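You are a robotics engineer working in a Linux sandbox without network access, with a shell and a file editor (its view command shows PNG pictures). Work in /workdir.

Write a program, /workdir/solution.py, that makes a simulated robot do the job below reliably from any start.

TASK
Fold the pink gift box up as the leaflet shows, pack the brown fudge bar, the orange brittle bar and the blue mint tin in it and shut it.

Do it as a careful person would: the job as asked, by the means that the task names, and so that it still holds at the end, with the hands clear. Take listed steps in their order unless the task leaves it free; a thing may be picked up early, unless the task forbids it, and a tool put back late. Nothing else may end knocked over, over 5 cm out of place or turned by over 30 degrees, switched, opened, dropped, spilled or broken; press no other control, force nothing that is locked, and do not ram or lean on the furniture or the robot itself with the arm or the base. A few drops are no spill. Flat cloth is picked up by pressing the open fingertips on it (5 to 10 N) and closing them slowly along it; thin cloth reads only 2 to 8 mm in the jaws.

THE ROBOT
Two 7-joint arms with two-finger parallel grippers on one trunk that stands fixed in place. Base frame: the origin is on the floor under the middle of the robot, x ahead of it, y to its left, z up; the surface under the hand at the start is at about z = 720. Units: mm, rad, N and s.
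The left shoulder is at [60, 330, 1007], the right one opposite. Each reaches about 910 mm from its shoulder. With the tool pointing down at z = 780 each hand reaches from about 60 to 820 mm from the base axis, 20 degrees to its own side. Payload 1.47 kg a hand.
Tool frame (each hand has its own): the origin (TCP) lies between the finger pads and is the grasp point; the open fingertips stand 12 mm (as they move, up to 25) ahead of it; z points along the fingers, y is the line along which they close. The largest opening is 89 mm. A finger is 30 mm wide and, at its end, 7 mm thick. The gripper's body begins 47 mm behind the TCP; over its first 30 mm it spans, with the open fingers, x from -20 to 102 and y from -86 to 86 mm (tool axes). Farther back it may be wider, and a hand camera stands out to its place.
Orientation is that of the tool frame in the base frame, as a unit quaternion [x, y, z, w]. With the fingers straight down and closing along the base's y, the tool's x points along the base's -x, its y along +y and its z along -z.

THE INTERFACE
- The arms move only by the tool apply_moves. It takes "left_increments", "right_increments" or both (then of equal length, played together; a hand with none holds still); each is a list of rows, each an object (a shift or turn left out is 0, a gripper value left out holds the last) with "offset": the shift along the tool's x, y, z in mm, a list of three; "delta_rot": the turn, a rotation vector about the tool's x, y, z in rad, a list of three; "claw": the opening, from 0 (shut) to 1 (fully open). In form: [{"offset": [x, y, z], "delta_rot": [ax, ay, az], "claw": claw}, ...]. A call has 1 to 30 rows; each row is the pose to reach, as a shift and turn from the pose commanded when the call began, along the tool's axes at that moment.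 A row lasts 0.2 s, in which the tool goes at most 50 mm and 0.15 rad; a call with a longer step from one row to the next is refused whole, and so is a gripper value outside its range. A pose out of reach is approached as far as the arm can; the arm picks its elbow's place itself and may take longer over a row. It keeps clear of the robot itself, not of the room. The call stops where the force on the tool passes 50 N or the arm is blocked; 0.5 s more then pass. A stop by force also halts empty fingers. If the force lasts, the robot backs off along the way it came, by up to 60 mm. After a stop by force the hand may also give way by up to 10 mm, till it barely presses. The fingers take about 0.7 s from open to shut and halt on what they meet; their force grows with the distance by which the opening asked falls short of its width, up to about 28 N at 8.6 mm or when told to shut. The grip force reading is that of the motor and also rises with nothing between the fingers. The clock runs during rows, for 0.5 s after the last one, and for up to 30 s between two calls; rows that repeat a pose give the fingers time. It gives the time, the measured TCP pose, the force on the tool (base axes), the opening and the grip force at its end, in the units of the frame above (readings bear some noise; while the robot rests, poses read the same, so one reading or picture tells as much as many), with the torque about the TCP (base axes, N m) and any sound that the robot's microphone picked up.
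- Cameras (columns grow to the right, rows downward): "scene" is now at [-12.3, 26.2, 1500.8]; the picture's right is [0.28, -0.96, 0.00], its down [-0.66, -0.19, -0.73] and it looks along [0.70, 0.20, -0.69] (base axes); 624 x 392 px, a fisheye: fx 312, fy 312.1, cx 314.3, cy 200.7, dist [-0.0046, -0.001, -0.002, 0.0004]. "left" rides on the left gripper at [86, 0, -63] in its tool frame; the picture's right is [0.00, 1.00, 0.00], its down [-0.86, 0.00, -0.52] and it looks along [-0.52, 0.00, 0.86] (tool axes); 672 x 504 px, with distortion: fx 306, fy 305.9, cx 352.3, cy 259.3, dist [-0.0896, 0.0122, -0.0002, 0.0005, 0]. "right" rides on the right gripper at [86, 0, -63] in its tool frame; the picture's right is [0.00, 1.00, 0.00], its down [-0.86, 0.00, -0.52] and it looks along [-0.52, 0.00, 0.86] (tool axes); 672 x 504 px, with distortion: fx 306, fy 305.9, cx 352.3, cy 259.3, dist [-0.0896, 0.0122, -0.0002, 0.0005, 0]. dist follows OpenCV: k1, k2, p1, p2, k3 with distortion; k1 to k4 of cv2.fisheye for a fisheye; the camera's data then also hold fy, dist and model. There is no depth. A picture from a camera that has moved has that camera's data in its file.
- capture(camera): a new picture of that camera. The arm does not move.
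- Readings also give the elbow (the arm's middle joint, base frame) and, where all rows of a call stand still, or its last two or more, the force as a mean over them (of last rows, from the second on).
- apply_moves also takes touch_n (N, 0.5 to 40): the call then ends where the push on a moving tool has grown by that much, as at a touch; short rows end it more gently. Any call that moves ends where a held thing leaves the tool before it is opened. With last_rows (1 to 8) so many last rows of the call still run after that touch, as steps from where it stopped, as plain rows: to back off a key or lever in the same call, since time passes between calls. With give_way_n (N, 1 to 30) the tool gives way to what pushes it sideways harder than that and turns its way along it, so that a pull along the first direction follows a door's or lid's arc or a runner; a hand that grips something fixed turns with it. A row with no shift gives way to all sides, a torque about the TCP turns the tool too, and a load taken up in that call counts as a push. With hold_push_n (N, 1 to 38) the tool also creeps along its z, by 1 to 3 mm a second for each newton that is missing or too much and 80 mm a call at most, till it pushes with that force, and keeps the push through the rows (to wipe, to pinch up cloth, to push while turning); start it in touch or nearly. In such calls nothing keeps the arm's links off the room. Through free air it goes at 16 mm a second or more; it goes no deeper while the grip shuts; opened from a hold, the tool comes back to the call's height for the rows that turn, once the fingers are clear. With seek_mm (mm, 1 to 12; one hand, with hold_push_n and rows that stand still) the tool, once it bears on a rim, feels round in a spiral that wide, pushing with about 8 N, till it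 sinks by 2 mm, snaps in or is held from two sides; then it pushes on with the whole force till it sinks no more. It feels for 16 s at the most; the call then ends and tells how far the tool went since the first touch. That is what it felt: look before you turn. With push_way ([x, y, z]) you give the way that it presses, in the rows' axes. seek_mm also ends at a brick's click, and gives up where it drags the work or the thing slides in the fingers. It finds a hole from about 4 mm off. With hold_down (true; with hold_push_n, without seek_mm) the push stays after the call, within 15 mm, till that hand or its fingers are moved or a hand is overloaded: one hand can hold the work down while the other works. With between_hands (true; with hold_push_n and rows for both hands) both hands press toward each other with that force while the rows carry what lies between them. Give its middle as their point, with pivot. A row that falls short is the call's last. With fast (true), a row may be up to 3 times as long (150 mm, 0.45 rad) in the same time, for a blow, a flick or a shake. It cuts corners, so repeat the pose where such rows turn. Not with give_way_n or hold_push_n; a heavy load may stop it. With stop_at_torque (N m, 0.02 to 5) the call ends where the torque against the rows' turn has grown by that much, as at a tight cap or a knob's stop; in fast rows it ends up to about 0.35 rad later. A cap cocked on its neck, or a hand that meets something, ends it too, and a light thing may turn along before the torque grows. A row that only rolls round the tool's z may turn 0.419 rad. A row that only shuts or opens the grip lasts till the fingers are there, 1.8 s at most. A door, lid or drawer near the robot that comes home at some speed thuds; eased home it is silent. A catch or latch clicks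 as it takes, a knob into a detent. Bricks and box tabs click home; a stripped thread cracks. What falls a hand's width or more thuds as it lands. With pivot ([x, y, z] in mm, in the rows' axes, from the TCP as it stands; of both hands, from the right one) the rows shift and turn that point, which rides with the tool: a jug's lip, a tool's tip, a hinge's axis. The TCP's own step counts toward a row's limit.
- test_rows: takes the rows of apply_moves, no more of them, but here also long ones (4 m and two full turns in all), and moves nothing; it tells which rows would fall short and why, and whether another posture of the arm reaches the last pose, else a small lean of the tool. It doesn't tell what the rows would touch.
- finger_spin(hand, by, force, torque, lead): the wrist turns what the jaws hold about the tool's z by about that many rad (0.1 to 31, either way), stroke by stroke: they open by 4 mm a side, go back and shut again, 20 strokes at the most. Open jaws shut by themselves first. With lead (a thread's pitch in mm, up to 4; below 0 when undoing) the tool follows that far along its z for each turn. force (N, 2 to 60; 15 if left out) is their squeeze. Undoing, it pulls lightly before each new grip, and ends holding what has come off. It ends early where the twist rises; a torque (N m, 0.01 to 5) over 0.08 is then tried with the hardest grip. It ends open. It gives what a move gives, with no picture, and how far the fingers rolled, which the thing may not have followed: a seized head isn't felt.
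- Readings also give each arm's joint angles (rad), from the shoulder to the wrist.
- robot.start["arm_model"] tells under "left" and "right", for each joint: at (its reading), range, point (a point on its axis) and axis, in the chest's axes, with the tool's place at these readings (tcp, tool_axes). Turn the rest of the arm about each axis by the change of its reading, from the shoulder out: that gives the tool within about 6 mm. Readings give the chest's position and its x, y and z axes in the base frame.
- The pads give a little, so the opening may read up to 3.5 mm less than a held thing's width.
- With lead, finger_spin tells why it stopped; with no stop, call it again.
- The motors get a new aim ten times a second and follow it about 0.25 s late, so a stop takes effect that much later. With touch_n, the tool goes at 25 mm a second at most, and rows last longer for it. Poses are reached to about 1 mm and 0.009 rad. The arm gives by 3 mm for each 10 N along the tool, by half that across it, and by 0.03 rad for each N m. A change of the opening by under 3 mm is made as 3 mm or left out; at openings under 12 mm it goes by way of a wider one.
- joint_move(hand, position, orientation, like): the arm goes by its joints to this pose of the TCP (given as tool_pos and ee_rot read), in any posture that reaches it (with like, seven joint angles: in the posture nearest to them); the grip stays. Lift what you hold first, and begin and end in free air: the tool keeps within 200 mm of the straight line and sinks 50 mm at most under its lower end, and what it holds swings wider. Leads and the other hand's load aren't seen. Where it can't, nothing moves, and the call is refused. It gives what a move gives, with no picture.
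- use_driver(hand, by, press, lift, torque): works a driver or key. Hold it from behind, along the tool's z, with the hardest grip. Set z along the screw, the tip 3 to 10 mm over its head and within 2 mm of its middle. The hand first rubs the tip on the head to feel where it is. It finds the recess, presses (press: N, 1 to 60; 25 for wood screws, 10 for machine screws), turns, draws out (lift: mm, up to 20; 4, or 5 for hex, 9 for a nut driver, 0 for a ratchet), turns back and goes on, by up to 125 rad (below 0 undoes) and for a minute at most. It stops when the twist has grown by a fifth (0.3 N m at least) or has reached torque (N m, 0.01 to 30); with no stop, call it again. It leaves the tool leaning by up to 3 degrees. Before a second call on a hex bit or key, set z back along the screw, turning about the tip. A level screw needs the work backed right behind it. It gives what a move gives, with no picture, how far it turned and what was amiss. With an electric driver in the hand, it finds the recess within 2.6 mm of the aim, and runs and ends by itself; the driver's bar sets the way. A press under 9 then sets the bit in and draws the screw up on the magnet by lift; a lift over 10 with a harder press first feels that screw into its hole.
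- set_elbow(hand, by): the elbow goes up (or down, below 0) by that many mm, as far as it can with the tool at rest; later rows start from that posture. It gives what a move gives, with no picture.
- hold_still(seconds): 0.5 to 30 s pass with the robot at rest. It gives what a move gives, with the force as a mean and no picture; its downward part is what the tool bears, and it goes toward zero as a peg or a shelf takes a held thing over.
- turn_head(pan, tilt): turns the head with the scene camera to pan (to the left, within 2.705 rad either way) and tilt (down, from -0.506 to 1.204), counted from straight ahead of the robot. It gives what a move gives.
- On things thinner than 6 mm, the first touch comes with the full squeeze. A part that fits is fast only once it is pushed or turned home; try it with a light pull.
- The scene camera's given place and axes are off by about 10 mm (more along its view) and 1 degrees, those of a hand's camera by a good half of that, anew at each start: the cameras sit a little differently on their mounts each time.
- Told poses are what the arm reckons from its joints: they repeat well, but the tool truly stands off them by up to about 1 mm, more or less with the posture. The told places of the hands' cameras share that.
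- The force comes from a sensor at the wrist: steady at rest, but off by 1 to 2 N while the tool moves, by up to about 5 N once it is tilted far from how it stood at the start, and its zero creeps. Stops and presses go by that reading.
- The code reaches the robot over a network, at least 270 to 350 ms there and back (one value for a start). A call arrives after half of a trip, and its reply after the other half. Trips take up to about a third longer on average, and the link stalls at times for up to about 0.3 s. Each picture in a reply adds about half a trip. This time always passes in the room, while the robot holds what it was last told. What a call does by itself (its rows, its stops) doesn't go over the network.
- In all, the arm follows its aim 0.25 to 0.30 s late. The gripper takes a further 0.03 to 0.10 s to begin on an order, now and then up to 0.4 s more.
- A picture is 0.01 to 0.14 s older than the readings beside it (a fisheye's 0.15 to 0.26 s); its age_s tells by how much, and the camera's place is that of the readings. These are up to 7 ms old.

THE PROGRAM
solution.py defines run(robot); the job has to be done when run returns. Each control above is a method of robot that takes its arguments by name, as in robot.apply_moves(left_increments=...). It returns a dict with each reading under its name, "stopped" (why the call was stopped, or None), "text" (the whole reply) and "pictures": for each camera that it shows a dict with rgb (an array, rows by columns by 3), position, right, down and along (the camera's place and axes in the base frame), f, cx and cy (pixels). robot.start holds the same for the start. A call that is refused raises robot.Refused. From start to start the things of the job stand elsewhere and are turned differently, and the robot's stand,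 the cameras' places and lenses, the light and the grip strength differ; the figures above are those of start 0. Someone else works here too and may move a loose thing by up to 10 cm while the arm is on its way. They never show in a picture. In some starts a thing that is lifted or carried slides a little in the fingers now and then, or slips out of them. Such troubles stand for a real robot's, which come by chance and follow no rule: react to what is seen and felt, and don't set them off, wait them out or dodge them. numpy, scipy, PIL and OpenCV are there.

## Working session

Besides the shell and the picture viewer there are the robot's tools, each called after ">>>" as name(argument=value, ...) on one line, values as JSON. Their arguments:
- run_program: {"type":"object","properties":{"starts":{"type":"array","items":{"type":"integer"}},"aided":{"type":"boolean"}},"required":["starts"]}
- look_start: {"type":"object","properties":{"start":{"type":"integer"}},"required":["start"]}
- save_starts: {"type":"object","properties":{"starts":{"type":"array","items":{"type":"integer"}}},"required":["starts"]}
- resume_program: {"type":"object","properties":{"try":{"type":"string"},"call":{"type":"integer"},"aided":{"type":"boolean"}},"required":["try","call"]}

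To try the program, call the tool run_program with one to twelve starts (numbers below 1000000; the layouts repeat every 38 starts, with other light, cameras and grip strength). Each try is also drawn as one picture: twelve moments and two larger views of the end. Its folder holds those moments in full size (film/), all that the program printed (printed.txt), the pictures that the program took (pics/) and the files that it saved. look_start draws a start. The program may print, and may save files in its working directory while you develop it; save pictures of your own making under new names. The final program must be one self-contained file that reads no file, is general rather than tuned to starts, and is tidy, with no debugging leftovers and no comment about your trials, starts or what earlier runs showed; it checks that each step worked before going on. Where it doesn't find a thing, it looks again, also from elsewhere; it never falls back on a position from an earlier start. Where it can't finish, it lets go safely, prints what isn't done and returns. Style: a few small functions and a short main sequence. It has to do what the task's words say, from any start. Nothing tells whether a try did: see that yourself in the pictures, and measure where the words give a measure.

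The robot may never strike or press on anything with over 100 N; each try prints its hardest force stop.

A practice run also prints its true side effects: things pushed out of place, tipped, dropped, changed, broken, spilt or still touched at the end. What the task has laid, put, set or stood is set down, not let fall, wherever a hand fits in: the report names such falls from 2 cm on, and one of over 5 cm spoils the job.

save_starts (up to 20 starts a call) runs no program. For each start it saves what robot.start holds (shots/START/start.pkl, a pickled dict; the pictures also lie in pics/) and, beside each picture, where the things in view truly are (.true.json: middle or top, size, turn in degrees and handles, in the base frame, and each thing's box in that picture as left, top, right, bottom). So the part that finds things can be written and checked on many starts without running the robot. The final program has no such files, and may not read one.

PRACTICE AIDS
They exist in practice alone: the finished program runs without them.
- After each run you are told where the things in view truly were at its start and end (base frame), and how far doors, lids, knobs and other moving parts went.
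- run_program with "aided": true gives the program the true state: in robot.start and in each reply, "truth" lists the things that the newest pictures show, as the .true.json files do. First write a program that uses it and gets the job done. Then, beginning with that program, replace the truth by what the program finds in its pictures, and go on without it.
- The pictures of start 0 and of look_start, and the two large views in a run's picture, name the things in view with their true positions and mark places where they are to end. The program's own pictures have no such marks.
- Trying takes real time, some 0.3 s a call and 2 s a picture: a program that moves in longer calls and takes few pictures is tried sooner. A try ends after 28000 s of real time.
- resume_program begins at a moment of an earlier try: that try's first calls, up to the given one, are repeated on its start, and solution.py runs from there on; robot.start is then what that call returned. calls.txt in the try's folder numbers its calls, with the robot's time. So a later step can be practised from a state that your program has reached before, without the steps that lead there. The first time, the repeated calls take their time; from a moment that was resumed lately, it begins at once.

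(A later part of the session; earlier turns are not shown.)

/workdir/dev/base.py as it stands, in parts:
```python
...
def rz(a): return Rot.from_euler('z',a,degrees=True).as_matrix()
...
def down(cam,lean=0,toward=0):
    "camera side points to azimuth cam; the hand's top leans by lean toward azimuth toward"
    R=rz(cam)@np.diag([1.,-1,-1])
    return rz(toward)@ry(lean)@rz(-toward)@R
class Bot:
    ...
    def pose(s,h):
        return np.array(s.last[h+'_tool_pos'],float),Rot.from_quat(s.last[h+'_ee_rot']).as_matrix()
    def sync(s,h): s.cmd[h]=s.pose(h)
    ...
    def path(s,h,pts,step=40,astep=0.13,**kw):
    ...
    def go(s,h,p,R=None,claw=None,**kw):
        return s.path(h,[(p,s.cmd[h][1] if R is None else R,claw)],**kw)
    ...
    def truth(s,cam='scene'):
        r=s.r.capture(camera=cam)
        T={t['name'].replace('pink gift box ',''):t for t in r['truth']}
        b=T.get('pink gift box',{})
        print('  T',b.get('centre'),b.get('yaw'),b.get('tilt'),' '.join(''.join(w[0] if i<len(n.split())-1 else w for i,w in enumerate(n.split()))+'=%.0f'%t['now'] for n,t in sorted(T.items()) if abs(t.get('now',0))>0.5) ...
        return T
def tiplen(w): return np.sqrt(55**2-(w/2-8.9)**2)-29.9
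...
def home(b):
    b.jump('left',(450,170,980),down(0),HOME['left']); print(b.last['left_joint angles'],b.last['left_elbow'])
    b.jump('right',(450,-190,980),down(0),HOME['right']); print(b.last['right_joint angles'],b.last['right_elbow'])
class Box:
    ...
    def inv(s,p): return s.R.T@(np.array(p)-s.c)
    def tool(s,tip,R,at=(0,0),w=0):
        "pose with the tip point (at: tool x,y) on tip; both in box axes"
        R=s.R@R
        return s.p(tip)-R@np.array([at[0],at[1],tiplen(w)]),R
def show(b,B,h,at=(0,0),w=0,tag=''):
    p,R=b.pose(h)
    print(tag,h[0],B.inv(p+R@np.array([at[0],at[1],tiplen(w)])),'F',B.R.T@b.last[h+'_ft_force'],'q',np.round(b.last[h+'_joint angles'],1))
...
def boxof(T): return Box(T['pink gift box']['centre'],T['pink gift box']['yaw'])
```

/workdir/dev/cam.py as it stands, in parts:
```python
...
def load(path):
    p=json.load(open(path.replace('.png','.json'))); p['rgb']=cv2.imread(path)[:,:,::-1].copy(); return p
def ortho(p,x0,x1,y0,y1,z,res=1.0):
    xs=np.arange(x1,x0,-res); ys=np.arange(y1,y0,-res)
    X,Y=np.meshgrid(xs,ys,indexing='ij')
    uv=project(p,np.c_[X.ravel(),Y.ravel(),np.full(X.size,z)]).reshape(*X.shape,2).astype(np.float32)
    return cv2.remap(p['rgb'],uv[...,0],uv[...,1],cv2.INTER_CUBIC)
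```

View /workdir/pics/m.png

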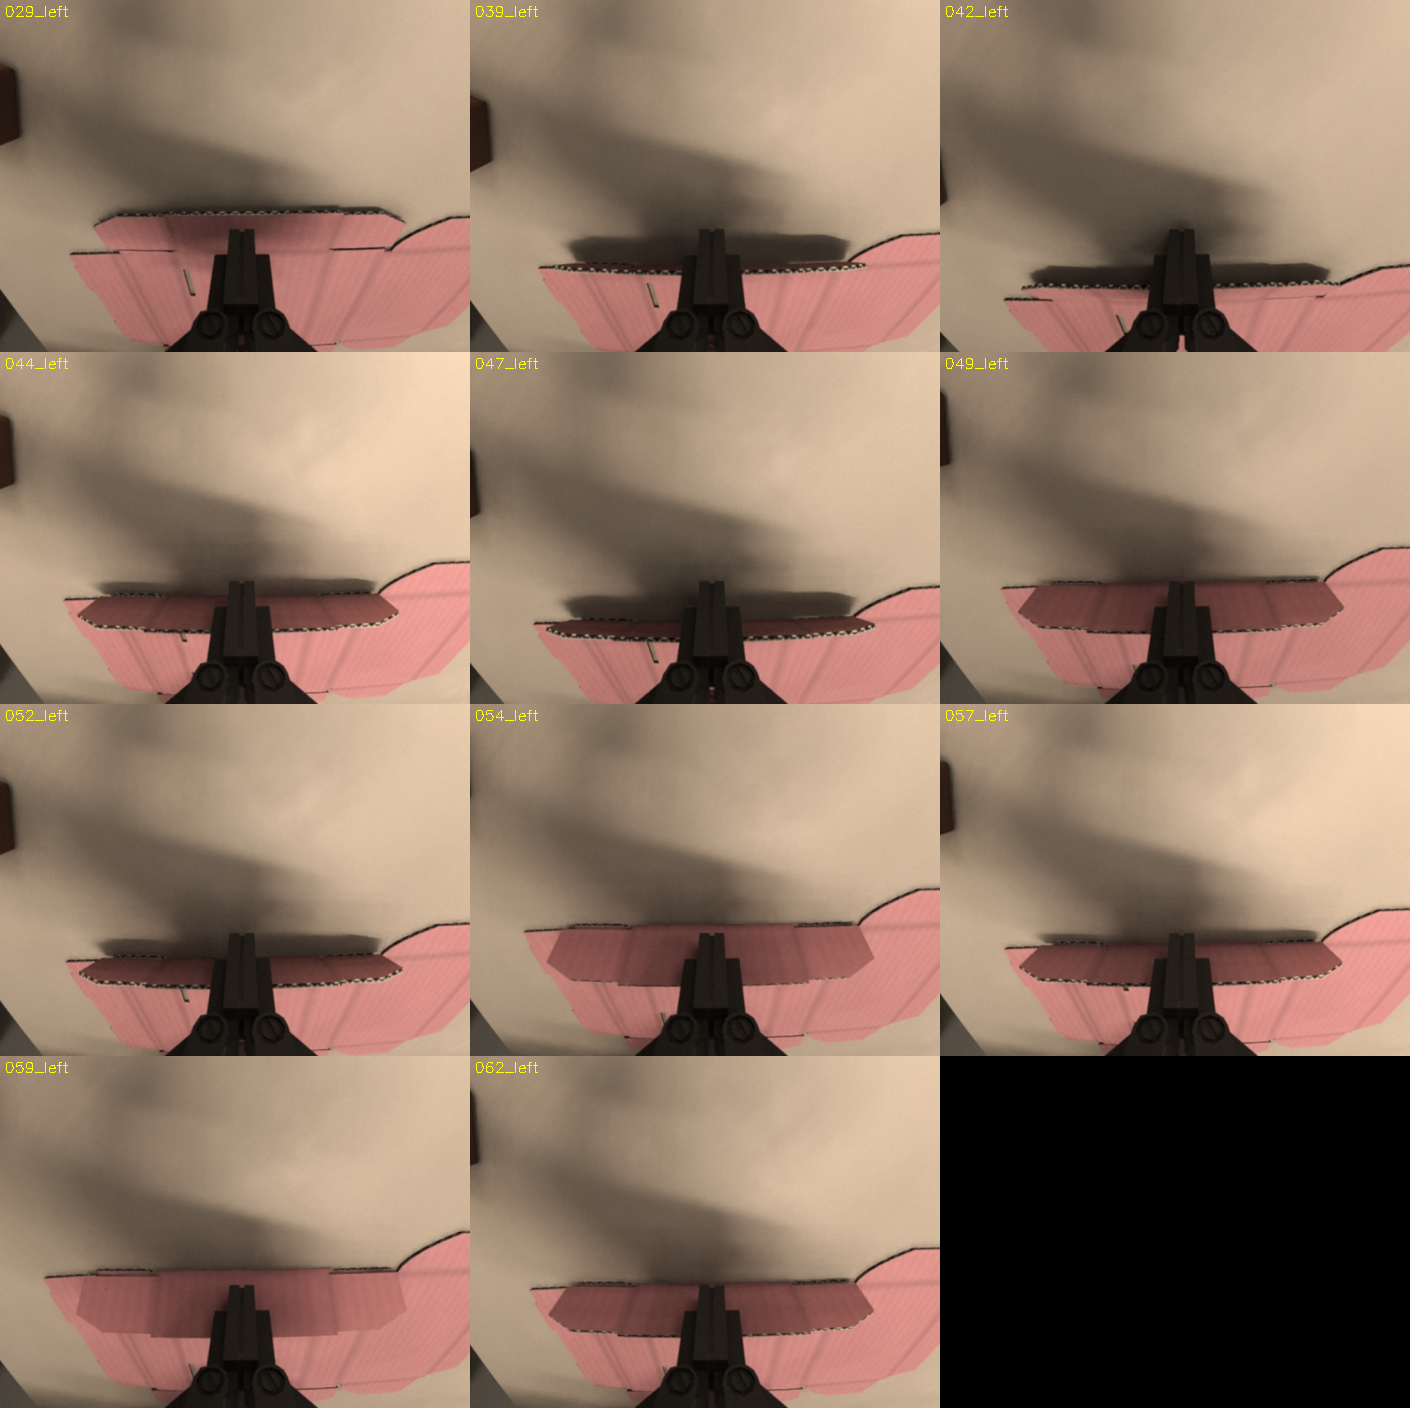

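```bash
cd /workdir && cat >> dev/base.py <<'EOF'
Z=np.array([0,0,1.])
def wrap(a): return (a+180)%360-180
def pdir(R,d): return list(map(float,R.T@np.array(d,float)))
def azim(b,h):
    R=b.cmd[h][1]; a=np.degrees(np.arctan2(R[1,0],R[0,0]))
    m=-35 if h=='left' else 35
    return m+wrap(a-m)
def travel(b,h,p,R,claw=None,high=800):
    "up, across (turning the safe way round), down"
    p=np.array(p,float); p0,R0=b.cmd[h]; m=-35 if h=='left' else 35
    a0=azim(b,h); a1=m+wrap(np.degrees(np.arctan2(R[1,0],R[0,0]))-m)
    u=np.r_[p0[:2],max(p0[2],high)]; v=np.r_[p[:2],max(p[2],high)]
    n=int(abs(a1-a0)//60)+1
    pts=[(u,R0)]+[(u+(v-u)*i/n,down(a0+(a1-a0)*i/n),claw) for i in range(1,n)]+[(v,R,claw),(p,R,claw)]
    return b.path(h,pts,step=45,astep=0.14)
def press(b,h,p,R,n,hold=False):
    travel(b,h,np.array(p)+(0,0,5),R,0)
    b.go(h,np.array(p)+(0,0,-6),touch_n=2,step=2)
    b.path(h,[b.cmd[h]]*3,hold_push_n=n,push_way=pdir(R,-Z),**(dict(hold_down=True) if hold else {}))
def bestaz(h,a,period=180):
    m=-35 if h=='left' else 35
    return m+(a-m+period/2)%period-period/2
W=Box((0,0),0)
def pick(b,h,c,yaw,w):
    R=down(bestaz(h,yaw))
    travel(b,h,(c[0],c[1],720+2.5+tiplen(w)),R,(w+24)/89,high=830)
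    b.path(h,[b.cmd[h]+((w-2)/89,)]*3); print('grip',b.last[h+'_width'],b.last[h+'_finger_force'])
def put(b,h,c,yaw,w,z=720):
    R=down(bestaz(h,yaw))
    travel(b,h,(c[0],c[1],z+2.5+tiplen(w)+4),R,high=810); print('carry',b.last[h+'_width'],b.last[h+'_finger_force'])
    b.go(h,b.cmd[h][0]-8*Z,touch_n=2,step=2)
    b.path(h,[b.cmd[h]+((w+14)/89,)]*3+[(b.cmd[h][0]+80*Z,R)])
EOF
cat > dev/t1.py <<'EOF'
def drag(b,h,B,goal):
    d=np.r_[np.array(goal)-B.c[:2],0]/0.72
    u=d/np.linalg.norm(d)
    p=B.p(0,50,3)-u*40
    R=down(bestaz(h,np.degrees(np.arctan2(d[1],d[0]))))
    press(b,h,p+tiplen(0)*Z,R,6)
    b.go(h,b.cmd[h][0]+d,hold_push_n=6,step=20)
    b.go(h,b.cmd[h][0]+60*Z)
def spin(b,h,B,ang,end):
    "end=-1 front, +1 lid"
    s=np.sign(ang)*end   # x side of the box that is pushed
    q=np.array([109*s,157.]) if end>0 else np.array([77*s,-125.])
    g=np.array([0,43.]); l=q[1]-g[1]
    c=g-np.array([0,105**2/l])
    R0=down(0)
    az=bestaz(h,B.yaw+ang/2)-B.yaw-ang/2
    f=np.r_[q+(15*s,0),0.8]; c=np.r_[c,0]
    travel(b,h,*B.tool(f+(12*s,0,0),down(az)),0)
    b.path(h,[B.tool(c+rz(a)@(f-c),down(az+a)) for a in np.linspace(0,ang,int(abs(ang)/4)+2)],step=8)
    p,R=B.tool(c+rz(ang)@(f+(6*s,0,0)-c),down(az+ang))
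    b.path(h,[(p,R),(p+60*Z,R)])
def run(robot):
    b=Bot(robot); home(b)
    T=b.truth(); t=T['brown fudge bar']
    pick(b,'left',t['centre'],t['yaw'],38); put(b,'left',(330,190),0,38)
    travel(b,'left',(400,300,950),down(0))
    for i in range(3):
        B=boxof(b.truth())
        e=wrap(180-B.yaw)
        if abs(e)>2: spin(b,'right',B,e,-1); B=boxof(b.truth())
        if np.linalg.norm(B.c[:2]-(500,0))>10: drag(b,'right',B,(500,0))
    travel(b,'right',(450,-250,900),down(0))
    b.truth()
EOF
cat dev/base.py dev/t1.py > solution.py
```

```text
(no output)
```

>>> run_program(starts=[1], aided=true)

```text
start 1: the program ran to its end; ended at 62 s after 33 calls; force stops 0; side effects: gift fudge on the floor; gift fudge was dropped, not set down; picture: runs/014_start1/film.png
truly, at the start (base frame, mm): pink gift box middle [567.0, -147.0, 721.0], turned -163.0 degrees; brown fudge bar middle [399.0, -33.0, 728.0], turned 148.0 degrees; pink gift box inside top [568.0, -149.0, 723.0], turned -163.0 degrees; orange brittle bar middle [360.0, -276.0, 728.0], turned -175.0 degrees; blue mint tin middle [816.0, -320.0, 728.0], turned -125.0 degrees; pink gift box right back ear middle [493.0, -249.0, 721.0], turned to 0.0 degrees (shut 90.0, open 0.0); pink gift box right lid wing middle [524.0, -317.0, 721.0], turned to 0.0 degrees (shut 90.0, open 0.0); pink gift box right side middle [470.0, -177.0, 721.0], turned to -0.0 degrees (shut 90.0, open 0.0); pink gift box lid middle [610.0, -288.0, 721.0], turned to 0.0 degrees (shut 90.0, open 0.0); pink gift box back wall middle [589.0, -220.0, 721.0], turned to 0.0 degrees (shut 90.0, open 0.0); pink gift box right front ear middle [448.0, -103.0, 721.0], turned to -0.0 degrees (shut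 90.0, open 0.0); pink gift box lid flap middle [629.0, -352.0, 721.0], turned to 0.0 degrees (shut 90.0, open 0.0); pink gift box inner wall middle [532.0, -31.0, 721.0], turned to 0.0 degrees (shut 90.0, open 0.0); pink gift box wall top middle [538.0, -52.0, 721.0], turned to -0.0 degrees (shut 90.0, open 0.0); pink gift box front wall middle [545.0, -74.0, 721.0], turned to -0.0 degrees (shut 90.0, open 0.0); pink gift box left front ear middle [641.0, -44.0, 721.0], turned to -0.0 degrees (shut 90.0, open 0.0)
truly, at the end (base frame, mm): pink gift box middle [504.0, -1.0, 722.0], turned 179.0 degrees; brown fudge bar middle [22.0, 338.0, 8.0], turned 38.0 degrees; pink gift box inside top [503.0, -2.0, 723.0], turned 179.0 degrees; orange brittle bar middle [360.0, -276.0, 728.0], turned -175.0 degrees; blue mint tin middle [816.0, -320.0, 728.0], turned -125.0 degrees; pink gift box lid flap middle [499.0, -214.0, 722.0], turned to 0.0 degrees (shut 90.0, open 0.0); pink gift box right lid wing middle [410.0, -149.0, 722.0], turned to 0.0 degrees (shut 90.0, open 0.0); pink gift box lid middle [501.0, -148.0, 722.0], turned to 0.0 degrees (shut 90.0, open 0.0); pink gift box left lid wing middle [592.0, -152.0, 722.0], turned to 0.0 degrees (shut 90.0, open 0.0); pink gift box back wall middle [502.0, -77.0, 721.0], turned to 0.0 degrees (shut 90.0, open 0.0); pink gift box right back ear middle [401.0, -74.0, 722.0], turned to 0.1 degrees (shut 90.0, open 0.0); pink gift box left back ear middle [603.0, -78.0, 722.0], turned to 0.1 degrees (shut 90.0, open 0.0); pink gift box inner wall middle [506.0, 121.0, 722.0], turned to 0.0 degrees (shut 90.0, open 0.0); pink gift box right side middle [402.0, 1.0, 722.0], turned to 0.1 degrees (shut 90.0, open 0.0);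 pink gift box right front ear middle [404.0, 79.0, 722.0], turned to 0.2 degrees (shut 90.0, open 0.0); pink gift box wall top middle [505.0, 99.0, 722.0], turned to 0.0 degrees (shut 90.0, open 0.0)
truly, parts that move: pink gift box right back ear turns from 90 (shut) to 0 (open) degrees: 0 at the start, 0 to 0.1 on the way, 0.1 at the end; pink gift box right lid wing turns from 90 (shut) to 0 (open) degrees: 0 at the start, 0 to 0 on the way, 0 at the end; pink gift box right side turns from 90 (shut) to 0 (open) degrees: -0 at the start, -0 to 0.1 on the way, 0.1 at the end; pink gift box lid turns from 90 (shut) to 0 (open) degrees: 0 at the start, 0 to 0 on the way, 0 at the end; pink gift box back wall turns from 90 (shut) to 0 (open) degrees: 0 at the start, 0 to 0 on the way, 0 at the end; pink gift box right front ear turns from 90 (shut) to 0 (open) degrees: -0 at the start, -0 to 0.2 on the way, 0.2 at the end; pink gift box lid flap turns from 90 (shut) to 0 (open) degrees: 0 at the start, 0 to 0 on the way, 0 at the end; pink gift box inner wall turns from 90 (shut) to 0 (open) degrees: 0 at the start, 0 to 0 on the way, 0 at the end
[0.391, -0.166, 0.0, 2.182, -0.002, 1.127, 0.391] [63.1, 329.0, 1305.1]
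[0.33, -0.188, 0.014, 2.206, 0.003, 1.126, 0.342] [55.9, -330.0, 1305.0]
  T [567.0, -147.0, 721.0] -163.0 0 
grip 37.5 6.1
carry 37.5 5.5
  T [567.0, -147.0, 721.0] -163.0 0 
  T [603.0, -145.0, 722.0] -178.0 0 
  T [533.0, -32.0, 722.0] 179.0 0 
  T [510.0, -6.0, 722.0] 179.0 0 
  T [504.0, -1.0, 722.0] 179.0 0
```

View /workdir/runs/014_start1/film.png

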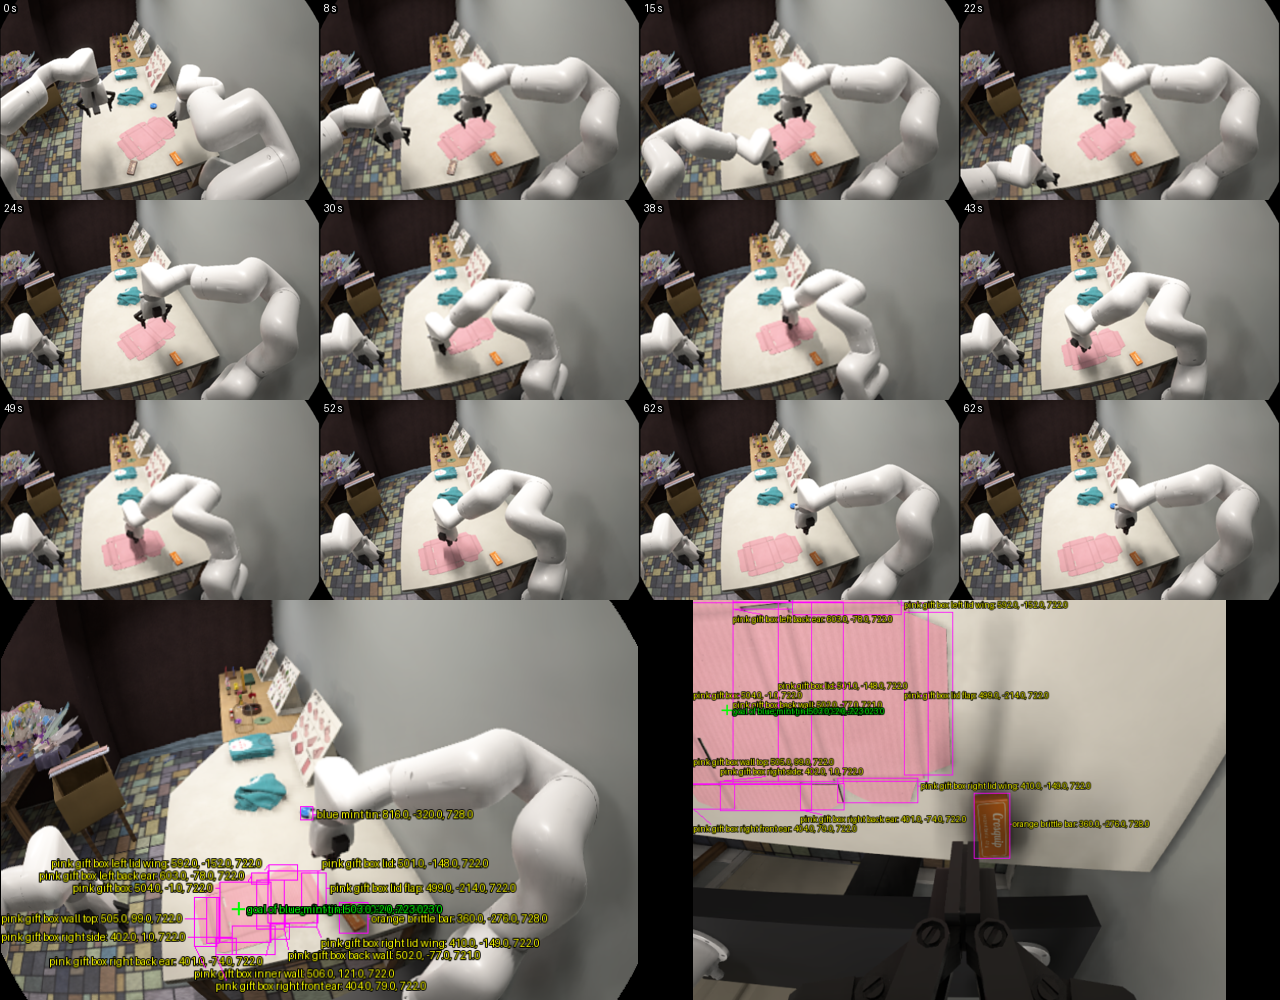

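```bash
cd /workdir && cat > /tmp/o.py <<'EOF'
import sys; sys.path.insert(0,'/workdir/dev')
from cam import *
ims=[]
for s in map(int,sys.argv[1:]):
    p=load(f'/workdir/shots/{s}/pics/000_scene.png')
    o=ortho(p,100,1100,-750,550,720,4.0)[:,:,::-1].copy()
    for x in range(200,1100,100): cv2.line(o,(0,(1100-x)//4),(325,(1100-x)//4),(0,255,0) if x==500 else (90,90,90),1)
    for y in range(-700,550,100): cv2.line(o,((550-y)//4,0),((550-y)//4,250),(0,255,0) if y==0 else (90,90,90),1)
    cv2.putText(o,str(s),(4,16),0,0.6,(0,255,255),2); ims.append(o)
while len(ims)%5: ims.append(ims[0]*0)
cv2.imwrite('/workdir/pics/o.png',np.vstack([np.hstack(ims[i:i+5]) for i in range(0,len(ims),5)]))
EOF
cp /tmp/o.py dev/o.py; python dev/o.py 0 1 2 3 4 5 6 7 8 9 10 11 12 13 14 15 16 17 18 19
```

```text
(no output)
```

View /workdir/pics/o.png

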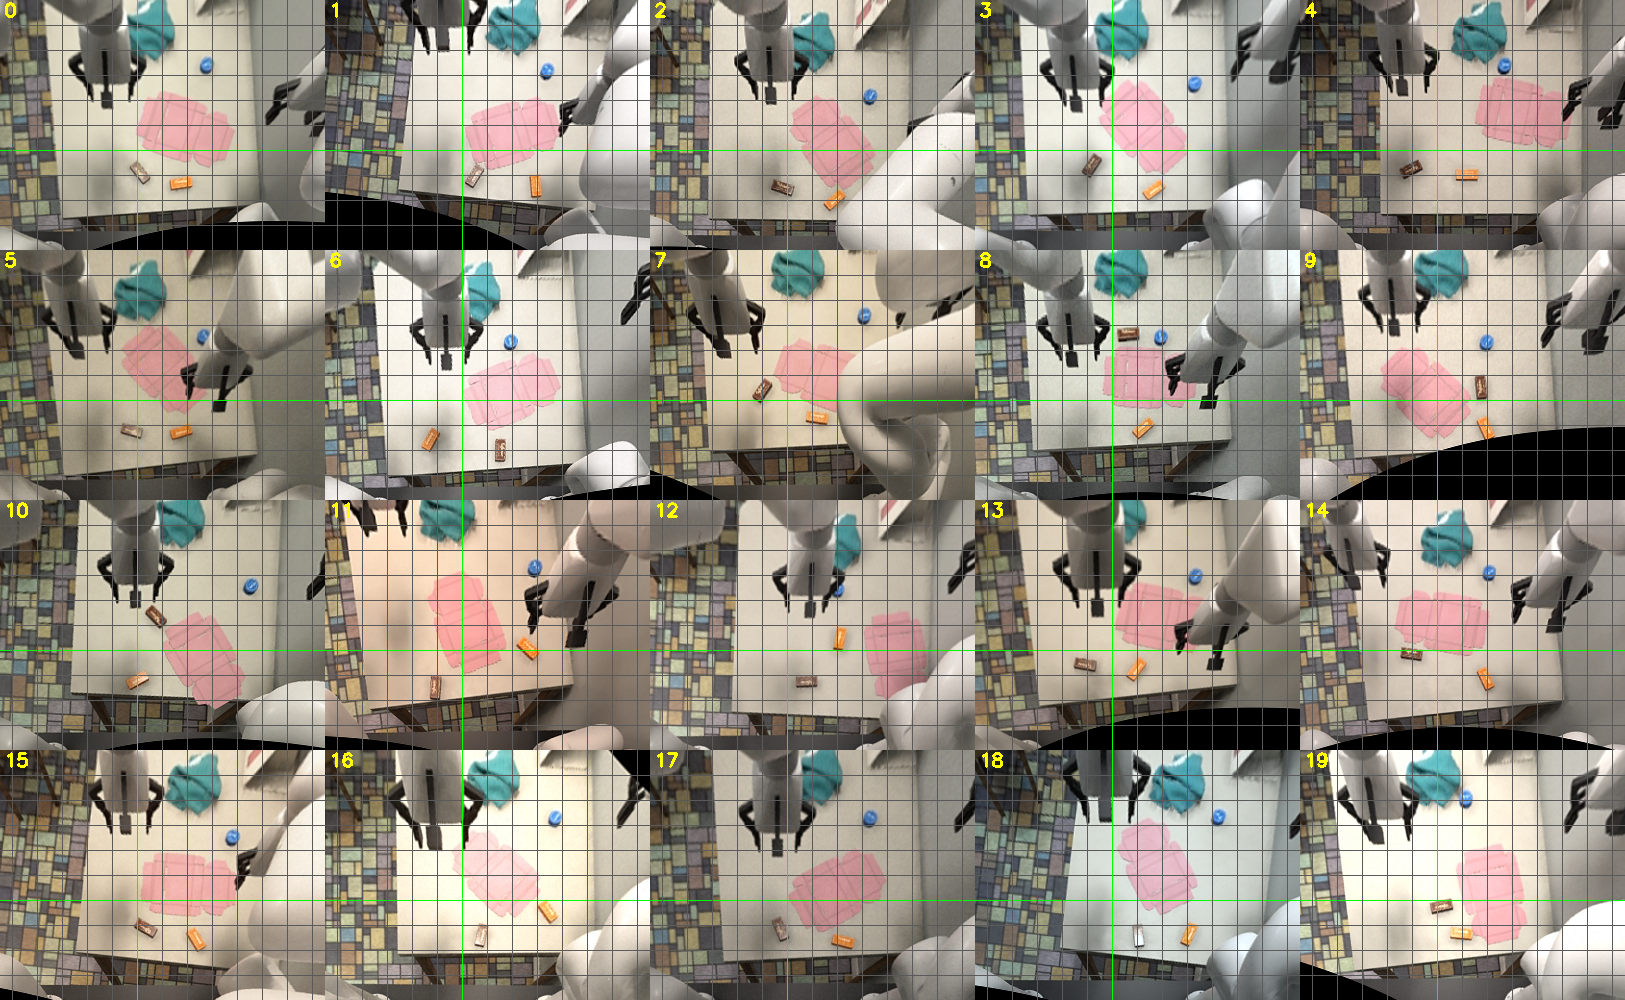

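```bash
cd /workdir
python - <<'EOF'
s=open('/workdir/dev/t1.py').read()
i=s.index('def run')
open('/workdir/dev/base.py','a').write(s[:i])
open('/workdir/dev/t1.py','w').write('''def run(robot):
    b=Bot(robot); home(b)
    T=b.truth(); t=T['brown fudge bar']
    pick(b,'left',t['centre'],t['yaw'],38); put(b,'left',(720,130),0,38)
    travel(b,'left',(400,300,950),down(0))
    B=boxof(T)
    spin(b,'right',B,wrap(180-B.yaw),-1)
    for i in range(3):
        B=boxof(b.truth())
        if np.linalg.norm(B.c[:2]-(530,-30))>10: drag(b,'right',B,(530,-30))
    travel(b,'right',(450,-250,900),down(0))
    b.truth()
''')
EOF
cat dev/base.py dev/t1.py > solution.py
```

```text
(no output)
```

>>> run_program(starts=[1], aided=true)

```text
start 1: the program ran to its end; ended at 61 s after 27 calls; force stops 0; side effects: none; picture: runs/015_start1/film.png
truly, at the start (base frame, mm): pink gift box middle [567.0, -147.0, 721.0], turned -163.0 degrees; brown fudge bar middle [399.0, -33.0, 728.0], turned 148.0 degrees; pink gift box inside top [568.0, -149.0, 723.0], turned -163.0 degrees; orange brittle bar middle [360.0, -276.0, 728.0], turned -175.0 degrees; blue mint tin middle [816.0, -320.0, 728.0], turned -125.0 degrees; pink gift box right back ear middle [493.0, -249.0, 721.0], turned to 0.0 degrees (shut 90.0, open 0.0); pink gift box right lid wing middle [524.0, -317.0, 721.0], turned to 0.0 degrees (shut 90.0, open 0.0); pink gift box right side middle [470.0, -177.0, 721.0], turned to -0.0 degrees (shut 90.0, open 0.0); pink gift box lid middle [610.0, -288.0, 721.0], turned to 0.0 degrees (shut 90.0, open 0.0); pink gift box back wall middle [589.0, -220.0, 721.0], turned to 0.0 degrees (shut 90.0, open 0.0); pink gift box right front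 ear middle [448.0, -103.0, 721.0], turned to -0.0 degrees (shut 90.0, open 0.0); pink gift box lid flap middle [629.0, -352.0, 721.0], turned to 0.0 degrees (shut 90.0, open 0.0); pink gift box inner wall middle [532.0, -31.0, 721.0], turned to 0.0 degrees (shut 90.0, open 0.0); pink gift box wall top middle [538.0, -52.0, 721.0], turned to -0.0 degrees (shut 90.0, open 0.0); pink gift box front wall middle [545.0, -74.0, 721.0], turned to -0.0 degrees (shut 90.0, open 0.0); pink gift box left front ear middle [641.0, -44.0, 721.0], turned to -0.0 degrees (shut 90.0, open 0.0)
truly, at the end (base frame, mm): pink gift box middle [537.0, -34.0, 722.0], turned -180.0 degrees; brown fudge bar middle [720.0, 130.0, 728.0], turned -180.0 degrees; pink gift box inside top [537.0, -36.0, 723.0], turned -180.0 degrees; orange brittle bar middle [360.0, -276.0, 728.0], turned -175.0 degrees; blue mint tin middle [816.0, -320.0, 728.0], turned -125.0 degrees; pink gift box right lid wing middle [446.0, -184.0, 722.0], turned to 0.0 degrees (shut 90.0, open 0.0); pink gift box lid flap middle [537.0, -248.0, 722.0], turned to 0.0 degrees (shut 90.0, open 0.0); pink gift box lid middle [537.0, -181.0, 721.0], turned to 0.0 degrees (shut 90.0, open 0.0); pink gift box right back ear middle [436.0, -109.0, 722.0], turned to 0.1 degrees (shut 90.0, open 0.0); pink gift box back wall middle [537.0, -110.0, 722.0], turned to -0.0 degrees (shut 90.0, open 0.0); pink gift box left lid wing middle [628.0, -183.0, 722.0], turned to 0.0 degrees (shut 90.0, open 0.0); pink gift box right side middle [436.0, -34.0, 722.0], turned to 0.1 degrees (shut 90.0, open 0.0); pink gift box left back ear middle [638.0, -109.0, 722.0], turned to 0.1 degrees (shut 90.0, open 0.0); pink gift box left side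 middle [638.0, -34.0, 722.0], turned to 0.2 degrees (shut 90.0, open 0.0); pink gift box inner wall middle [537.0, 88.0, 721.0], turned to 0.0 degrees (shut 90.0, open 0.0); pink gift box right front ear middle [436.0, 43.0, 722.0], turned to 0.1 degrees (shut 90.0, open 0.0)
truly, parts that move: pink gift box right back ear turns from 90 (shut) to 0 (open) degrees: 0 at the start, 0 to 0.1 on the way, 0.1 at the end; pink gift box right lid wing turns from 90 (shut) to 0 (open) degrees: 0 at the start, 0 to 0 on the way, 0 at the end; pink gift box right side turns from 90 (shut) to 0 (open) degrees: -0 at the start, -0 to 0.1 on the way, 0.1 at the end; pink gift box lid turns from 90 (shut) to 0 (open) degrees: 0 at the start, 0 to 0 on the way, 0 at the end; pink gift box back wall turns from 90 (shut) to 0 (open) degrees: 0 at the start, 0 to 0 on the way, -0 at the end; pink gift box right front ear turns from 90 (shut) to 0 (open) degrees: -0 at the start, -0 to 0.1 on the way, 0.1 at the end; pink gift box lid flap turns from 90 (shut) to 0 (open) degrees: 0 at the start, 0 to 0 on the way, 0 at the end; pink gift box inner wall turns from 90 (shut) to 0 (open) degrees: 0 at the start, 0 to 0 on the way, 0 at the end
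[0.319, -0.166, 0.066, 2.18, 0.01, 1.127, 0.38] [62.1, 326.0, 1305.1]
[0.326, -0.188, 0.016, 2.206, 0.003, 1.124, 0.34] [56.9, -330.0, 1305.0]
  T [567.0, -147.0, 721.0] -163.0 0 
grip 37.5 5.8
carry 37.5 5.8
  T [603.0, -145.0, 722.0] -178.0 0 
  T [552.0, -55.0, 722.0] -180.0 0 
  T [537.0, -34.0, 722.0] -180.0 0 
  T [537.0, -34.0, 722.0] -180.0 0
```

```bash
cd /workdir && tail -3 runs/015_start1/calls.txt | cut -c1-200
```

```text
25 57.2 s capture
26 60.0 s apply_moves
27 60.4 s capture
```

```bash
cd /workdir && cat >> dev/base.py <<'EOF'
def dirv(a): return np.array([np.cos(np.radians(a)),np.sin(np.radians(a)),0])
def hold(b,h,B,xy,cam,lean,toward,n=30):
    R=down(cam,lean,toward); d=R.T@-Z
    at=(15*np.sign(d[0])*(abs(d[0])>0.05),4*np.sign(d[1])*(abs(d[1])>0.05))
    press(b,h,*B.tool((xy[0],xy[1],3),R,at),n,hold=True); show(b,B,h,at,tag='hold')
def letgo(b,h,up=45): b.go(h,b.cmd[h][0]+up*Z)
def fold(b,h,B,hinge,out,r,end,e=5,first=22,dbg=0):
    u=dirv(out); R=down(out); at=(-15,0); o=np.r_[hinge,0.]
    T=lambda rho,z: B.tool(o+u*rho+z*Z,R,at)
    S=lambda a: np.sin(np.radians(a)); C=lambda a: np.cos(np.radians(a))
    travel(b,h,*T(r+10,0.8),0)
    b.go(h,*T(r-8,0.8),touch_n=3,step=3)
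    p,Q=b.pose(h); d=(B.inv(p+Q@[-15,0,tiplen(0)])-o)@u-r; print('edge at',round(d,1)); show(b,B,h,at)
    o=o+u*d
    b.path(h,[T(r-e,0.8)]*2+[T((r-e)*C(a),0.8+r*S(a)) for a in np.linspace(0,first,7)[1:]])
    if dbg: show(b,B,h,at); b.truth(h)
    b.path(h,[T(r+3,0.8+r*S(first)-4),T(r+3,0.8)])
    if dbg: b.truth(h)
    b.path(h,[T(r-e,0.8)]+[T((r-e)*C(a),0.8+r*(S(a)-S(5))) for a in np.arange(10,51,5)])
    if dbg: show(b,B,h,at); b.truth(h)
    q=0.75*r
    arc=lambda a: T(q*C(a)+1.5*S(a),1.5+q*S(a)-1.5*C(a))
    b.path(h,[arc(a) for a in np.linspace(90,end,5)]+[arc(end)],step=5)
    if dbg: show(b,B,h,at); b.truth(h)
    b.path(h,[arc(a) for a in np.linspace(end,75,4)]+[T(15,70)])
    if dbg: b.truth(h)
EOF
cat > dev/t1.py <<'EOF'
def run(robot):
    b=Bot(robot)
    B=boxof(b.truth())
    hold(b,'left',B,(35,-10),0,25,270)
    fold(b,'right',B,(-81.5,15),180,39.5,122,dbg=1)
    letgo(b,'left')
    B=boxof(b.truth())
    hold(b,'left',B,(-35,-10),180,25,270)
    fold(b,'right',B,(81.5,15),0,39.5,122,dbg=1)
    b.truth()
EOF
cat dev/base.py dev/t1.py > solution.py
```

```text
(no output)
```

>>> resume_program(try="runs/015_start1", call=27, aided=true)

```text
start 1: the program ran to its end; ended at 112 s after 34 calls; force stops 0; side effects: none; picture: runs/016_start1/film.png
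truly, at the start (base frame, mm): pink gift box middle [567.0, -147.0, 721.0], turned -163.0 degrees; brown fudge bar middle [399.0, -33.0, 728.0], turned 148.0 degrees; pink gift box inside top [568.0, -149.0, 723.0], turned -163.0 degrees; orange brittle bar middle [360.0, -276.0, 728.0], turned -175.0 degrees; blue mint tin middle [816.0, -320.0, 728.0], turned -125.0 degrees; pink gift box right back ear middle [493.0, -249.0, 721.0], turned to 0.0 degrees (shut 90.0, open 0.0); pink gift box right lid wing middle [524.0, -317.0, 721.0], turned to 0.0 degrees (shut 90.0, open 0.0); pink gift box right side middle [470.0, -177.0, 721.0], turned to -0.0 degrees (shut 90.0, open 0.0); pink gift box lid middle [610.0, -288.0, 721.0], turned to 0.0 degrees (shut 90.0, open 0.0); pink gift box back wall middle [589.0, -220.0, 721.0], turned to 0.0 degrees (shut 90.0, open 0.0); pink gift box right front ear middle [448.0, -103.0, 721.0], turned to -0.0 degrees (shut 90.0, open 0.0); pink gift box lid flap middle [629.0, -352.0, 721.0], turned to 0.0 degrees (shut 90.0, open 0.0); pink gift box inner wall middle [532.0, -31.0, 721.0], turned to 0.0 degrees (shut 90.0, open 0.0); pink gift box wall top middle [538.0, -52.0, 721.0], turned to -0.0 degrees (shut 90.0, open 0.0); pink gift box front wall middle [545.0, -74.0, 721.0], turned to -0.0 degrees (shut 90.0, open 0.0); pink gift box left front ear middle [641.0, -44.0, 721.0], turned to -0.0 degrees (shut 90.0, open 0.0)
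truly, at the end (base frame, mm): pink gift box middle [538.0, -35.0, 722.0], turned 180.0 degrees; brown fudge bar middle [720.0, 130.0, 728.0], turned -180.0 degrees; pink gift box inside top [538.0, -37.0, 723.0], turned 180.0 degrees; orange brittle bar middle [360.0, -276.0, 728.0], turned -175.0 degrees; blue mint tin middle [816.0, -320.0, 728.0], turned -125.0 degrees; pink gift box front wall middle [538.0, 41.0, 722.0], turned to 0.0 degrees (shut 90.0, open 0.0); pink gift box left side middle [640.0, -35.0, 722.0], turned to 0.1 degrees (shut 90.0, open 0.0); pink gift box right side middle [437.0, -35.0, 722.0], turned to 0.1 degrees (shut 90.0, open 0.0); pink gift box back wall middle [538.0, -111.0, 722.0], turned to 0.0 degrees (shut 90.0, open 0.0); pink gift box wall top middle [538.0, 64.0, 722.0], turned to 0.0 degrees (shut 90.0, open 0.0); pink gift box left back ear middle [639.0, -111.0, 722.0], turned to 0.1 degrees (shut 90.0, open 0.0); pink gift box right front ear middle [438.0, 43.0, 722.0], turned to 0.1 degrees (shut 90.0, open 0.0); pink gift box inner wall middle [539.0, 87.0, 722.0], turned to 0.0 degrees (shut 90.0, open 0.0); pink gift box left front ear middle [639.0, 42.0, 722.0], turned to 0.1 degrees (shut 90.0, open 0.0); pink gift box right back ear middle [437.0, -110.0, 722.0], turned to 0.1 degrees (shut 90.0, open 0.0); pink gift box left lid wing middle [629.0, -185.0, 722.0], turned to 0.0 degrees (shut 90.0, open 0.0)
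truly, parts that move: pink gift box right back ear turns from 90 (shut) to 0 (open) degrees: 0 at the start, 0 to 0.1 on the way, 0.1 at the end; pink gift box right lid wing turns from 90 (shut) to 0 (open) degrees: 0 at the start, 0 to 0 on the way, 0 at the end; pink gift box right side turns from 90 (shut) to 0 (open) degrees: -0 at the start, -0 to 0.1 on the way, 0.1 at the end; pink gift box lid turns from 90 (shut) to 0 (open) degrees: 0 at the start, 0 to 0 on the way, -0 at the end; pink gift box back wall turns from 90 (shut) to 0 (open) degrees: 0 at the start, 0 to 0 on the way, 0 at the end; pink gift box right front ear turns from 90 (shut) to 0 (open) degrees: -0 at the start, -0 to 0.1 on the way, 0.1 at the end; pink gift box lid flap turns from 90 (shut) to 0 (open) degrees: 0 at the start, 0 to 0 on the way, 0 at the end; pink gift box inner wall turns from 90 (shut) to 0 (open) degrees: 0 at the start, 0 to 0 on the way, 0 at the end
  T [537.0, -34.0, 722.0] -180.0 0 
hold l [33.7 -9.1  1.9] F [ 8.6 -6.3 27. ] q [-0.   0.7  0.6  2.1  0.1  0.3 -2.8]
edge at 0.0
 r [-121.    13.9    2.9] F [ 0.9 -0.1  1.6] q [ 0.5  1.  -0.   1.2  0.   1.   0.4]
 r [-113.9   15.5   14.4] F [-0.3  0.4 -0.2] q [ 0.5  0.9 -0.   1.2  0.   1.   0.4]
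  T [539.0, -35.0, 721.0] 180.0 0 
  T [539.0, -35.0, 721.0] 180.0 0 
 r [-104.6   16.2   25.4] F [-0.1  0.2  0. ] q [ 0.5  0.9 -0.   1.3  0.   0.9  0.4]
  T [539.0, -36.0, 721.0] 180.0 0 
 r [-68.2  16.   25.6] F [ 0.   0.5 -0.2] q [ 0.5  0.8 -0.   1.5  0.   0.9  0.4]
  T [539.0, -36.0, 721.0] 180.0 0 
  T [539.0, -36.0, 721.0] 180.0 0 
  T [538.0, -35.0, 722.0] 180.0 0 
hold l [ 13.8 -14.3  35.9] F [0.2 0.3 0. ] q [-0.1  0.8  0.9  1.8 -0.8  0.9 -1.3]
   ! stopped in row 6 (left hand): the arm was blocked (arm near the other arm); the commanded pose is now the measured one []
edge at -175.4
 r [-54.4  23.3  61.8] F [-2.3  0.7  1. ] q [-0.2  0.9  0.9  1.5 -0.8  1.1  0.3]
 r [-53.6  23.2  61. ] F [-3.6 -1.1  1.6] q [-0.2  0.9  1.   1.5 -0.8  1.1  0.3]
  T [538.0, -35.0, 722.0] 180.0 0 
  T [538.0, -35.0, 722.0] 180.0 0 
 r [-53.7  23.2  61. ] F [-3.7 -1.1  1.6] q [-0.2  0.9  1.   1.5 -0.8  1.1  0.3]
  T [538.0, -35.0, 722.0] 180.0 0 
 r [-53.7  23.3  60.9] F [-3.5 -1.3  1.6] q [-0.2  0.9  1.   1.5 -0.8  1.1  0.3]
  T [538.0, -35.0, 722.0] 180.0 0 
  T [538.0, -35.0, 722.0] 180.0 0 
  T [538.0, -35.0, 722.0] 180.0 0
```

```bash
cd /workdir && python - <<'EOF'
s=open('dev/base.py').read()
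s=s[:s.index('def dirv')]
s=s.replace("""    return b.path(h,pts,step=45,astep=0.14)""","""    b.path(h,pts,step=45,astep=0.14)
    if b.last['stopped']: raise Exception('travel stopped')
    b.sync(h)""")
s=s.replace("""    travel(b,h,np.array(p)+(0,0,5),R,0)
    b.go(h,np.array(p)+(0,0,-6),touch_n=2,step=2)""","""    travel(b,h,np.array(p)+(0,0,8),R,0)
    b.path(h,[(np.array(p)+(0,0,4),R),(np.array(p)+(0,0,-6),R)],touch_n=2,step=2)""")
s+='''
def dirv(a): return np.array([np.cos(np.radians(a)),np.sin(np.radians(a)),0])
S=lambda a: np.sin(np.radians(a)); C=lambda a: np.cos(np.radians(a))
def tipof(b,B,h,at):
    p,Q=b.pose(h); return B.inv(p+Q@[at[0],at[1],tiplen(0)])
def hold(b,h,B,xy,cam,lean,toward,n=30):
    R=down(cam,lean,toward); d=R.T@-Z
    at=(15*np.sign(d[0])*(abs(d[0])>0.05),4*np.sign(d[1])*(abs(d[1])>0.05))
    press(b,h,*B.tool((xy[0],xy[1],3),R,at),n,hold=True); show(b,B,h,at,tag='hold')
def letgo(b,h,up=45): b.go(h,b.cmd[h][0]+up*Z); b.sync(h)
def away(b,h):
    p,R=b.cmd[h]; travel(b,h,(480,170 if h=='left' else -250,850),down(azim(b,h)),high=830)
def fold(b,h,B,hinge,out,r,end,e=5,first=22,dbg=0):
    u=dirv(out); R=down(out); at=(-15,0); o=np.r_[hinge,0.]
    T=lambda rho,z: B.tool(o+u*rho+z*Z,R,at)
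    travel(b,h,*T(r+8,8),0)
    b.path(h,[T(r+8,4),T(r+8,-5)],touch_n=2,step=2); z=tipof(b,B,h,at)[2]
    o=o+Z*(z+0.5)
    b.go(h,*T(r+8,0)); 
    b.go(h,*T(r-8,0),touch_n=4,step=3)
    d=(tipof(b,B,h,at)-o)@u-r; print('table',round(z,1),'edge at',round(d,1)); show(b,B,h,at)
    o=o+u*d
    b.path(h,[T(r-e,0)]*2+[T((r-e)*C(a),r*S(a)) for a in np.linspace(0,first,7)[1:]])
    if dbg: show(b,B,h,at); b.truth(h)
    b.path(h,[T(r+3,r*S(first)-4),T(r+3,0)])
    if dbg: b.truth(h)
    b.path(h,[T(r-e,0)]+[T((r-e)*C(a),r*(S(a)-S(5))) for a in np.arange(10,51,5)])
    if dbg: show(b,B,h,at); b.truth(h)
    q=0.75*r
    arc=lambda a: T(q*C(a)+1.5*S(a),1+q*S(a)-1.5*C(a))
    b.path(h,[arc(a) for a in np.linspace(90,end,5)]+[arc(end)],step=5)
    if dbg: show(b,B,h,at); b.truth(h)
    b.path(h,[arc(a) for a in np.linspace(end,75,4)]+[T(15,70)]); b.sync(h)
    if dbg: b.truth(h)
'''
open('dev/base.py','w').write(s)
EOF
cat > dev/t1.py <<'EOF'
def run(robot):
    b=Bot(robot)
    B=boxof(b.truth())
    hold(b,'left',B,(35,-10),90,25,270)
    fold(b,'right',B,(-81.5,15),180,39.5,122,dbg=1)
    away(b,'right'); letgo(b,'left')
    B=boxof(b.truth())
    hold(b,'left',B,(-35,-10),90,25,270)
    travel(b,'right',B.p(136,200,110),B.R@down(0))
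    fold(b,'right',B,(81.5,15),0,39.5,122,dbg=1)
    away(b,'right'); letgo(b,'left'); away(b,'left')
    b.truth()
EOF
cat dev/base.py dev/t1.py > solution.py
```

```text
(no output)
```

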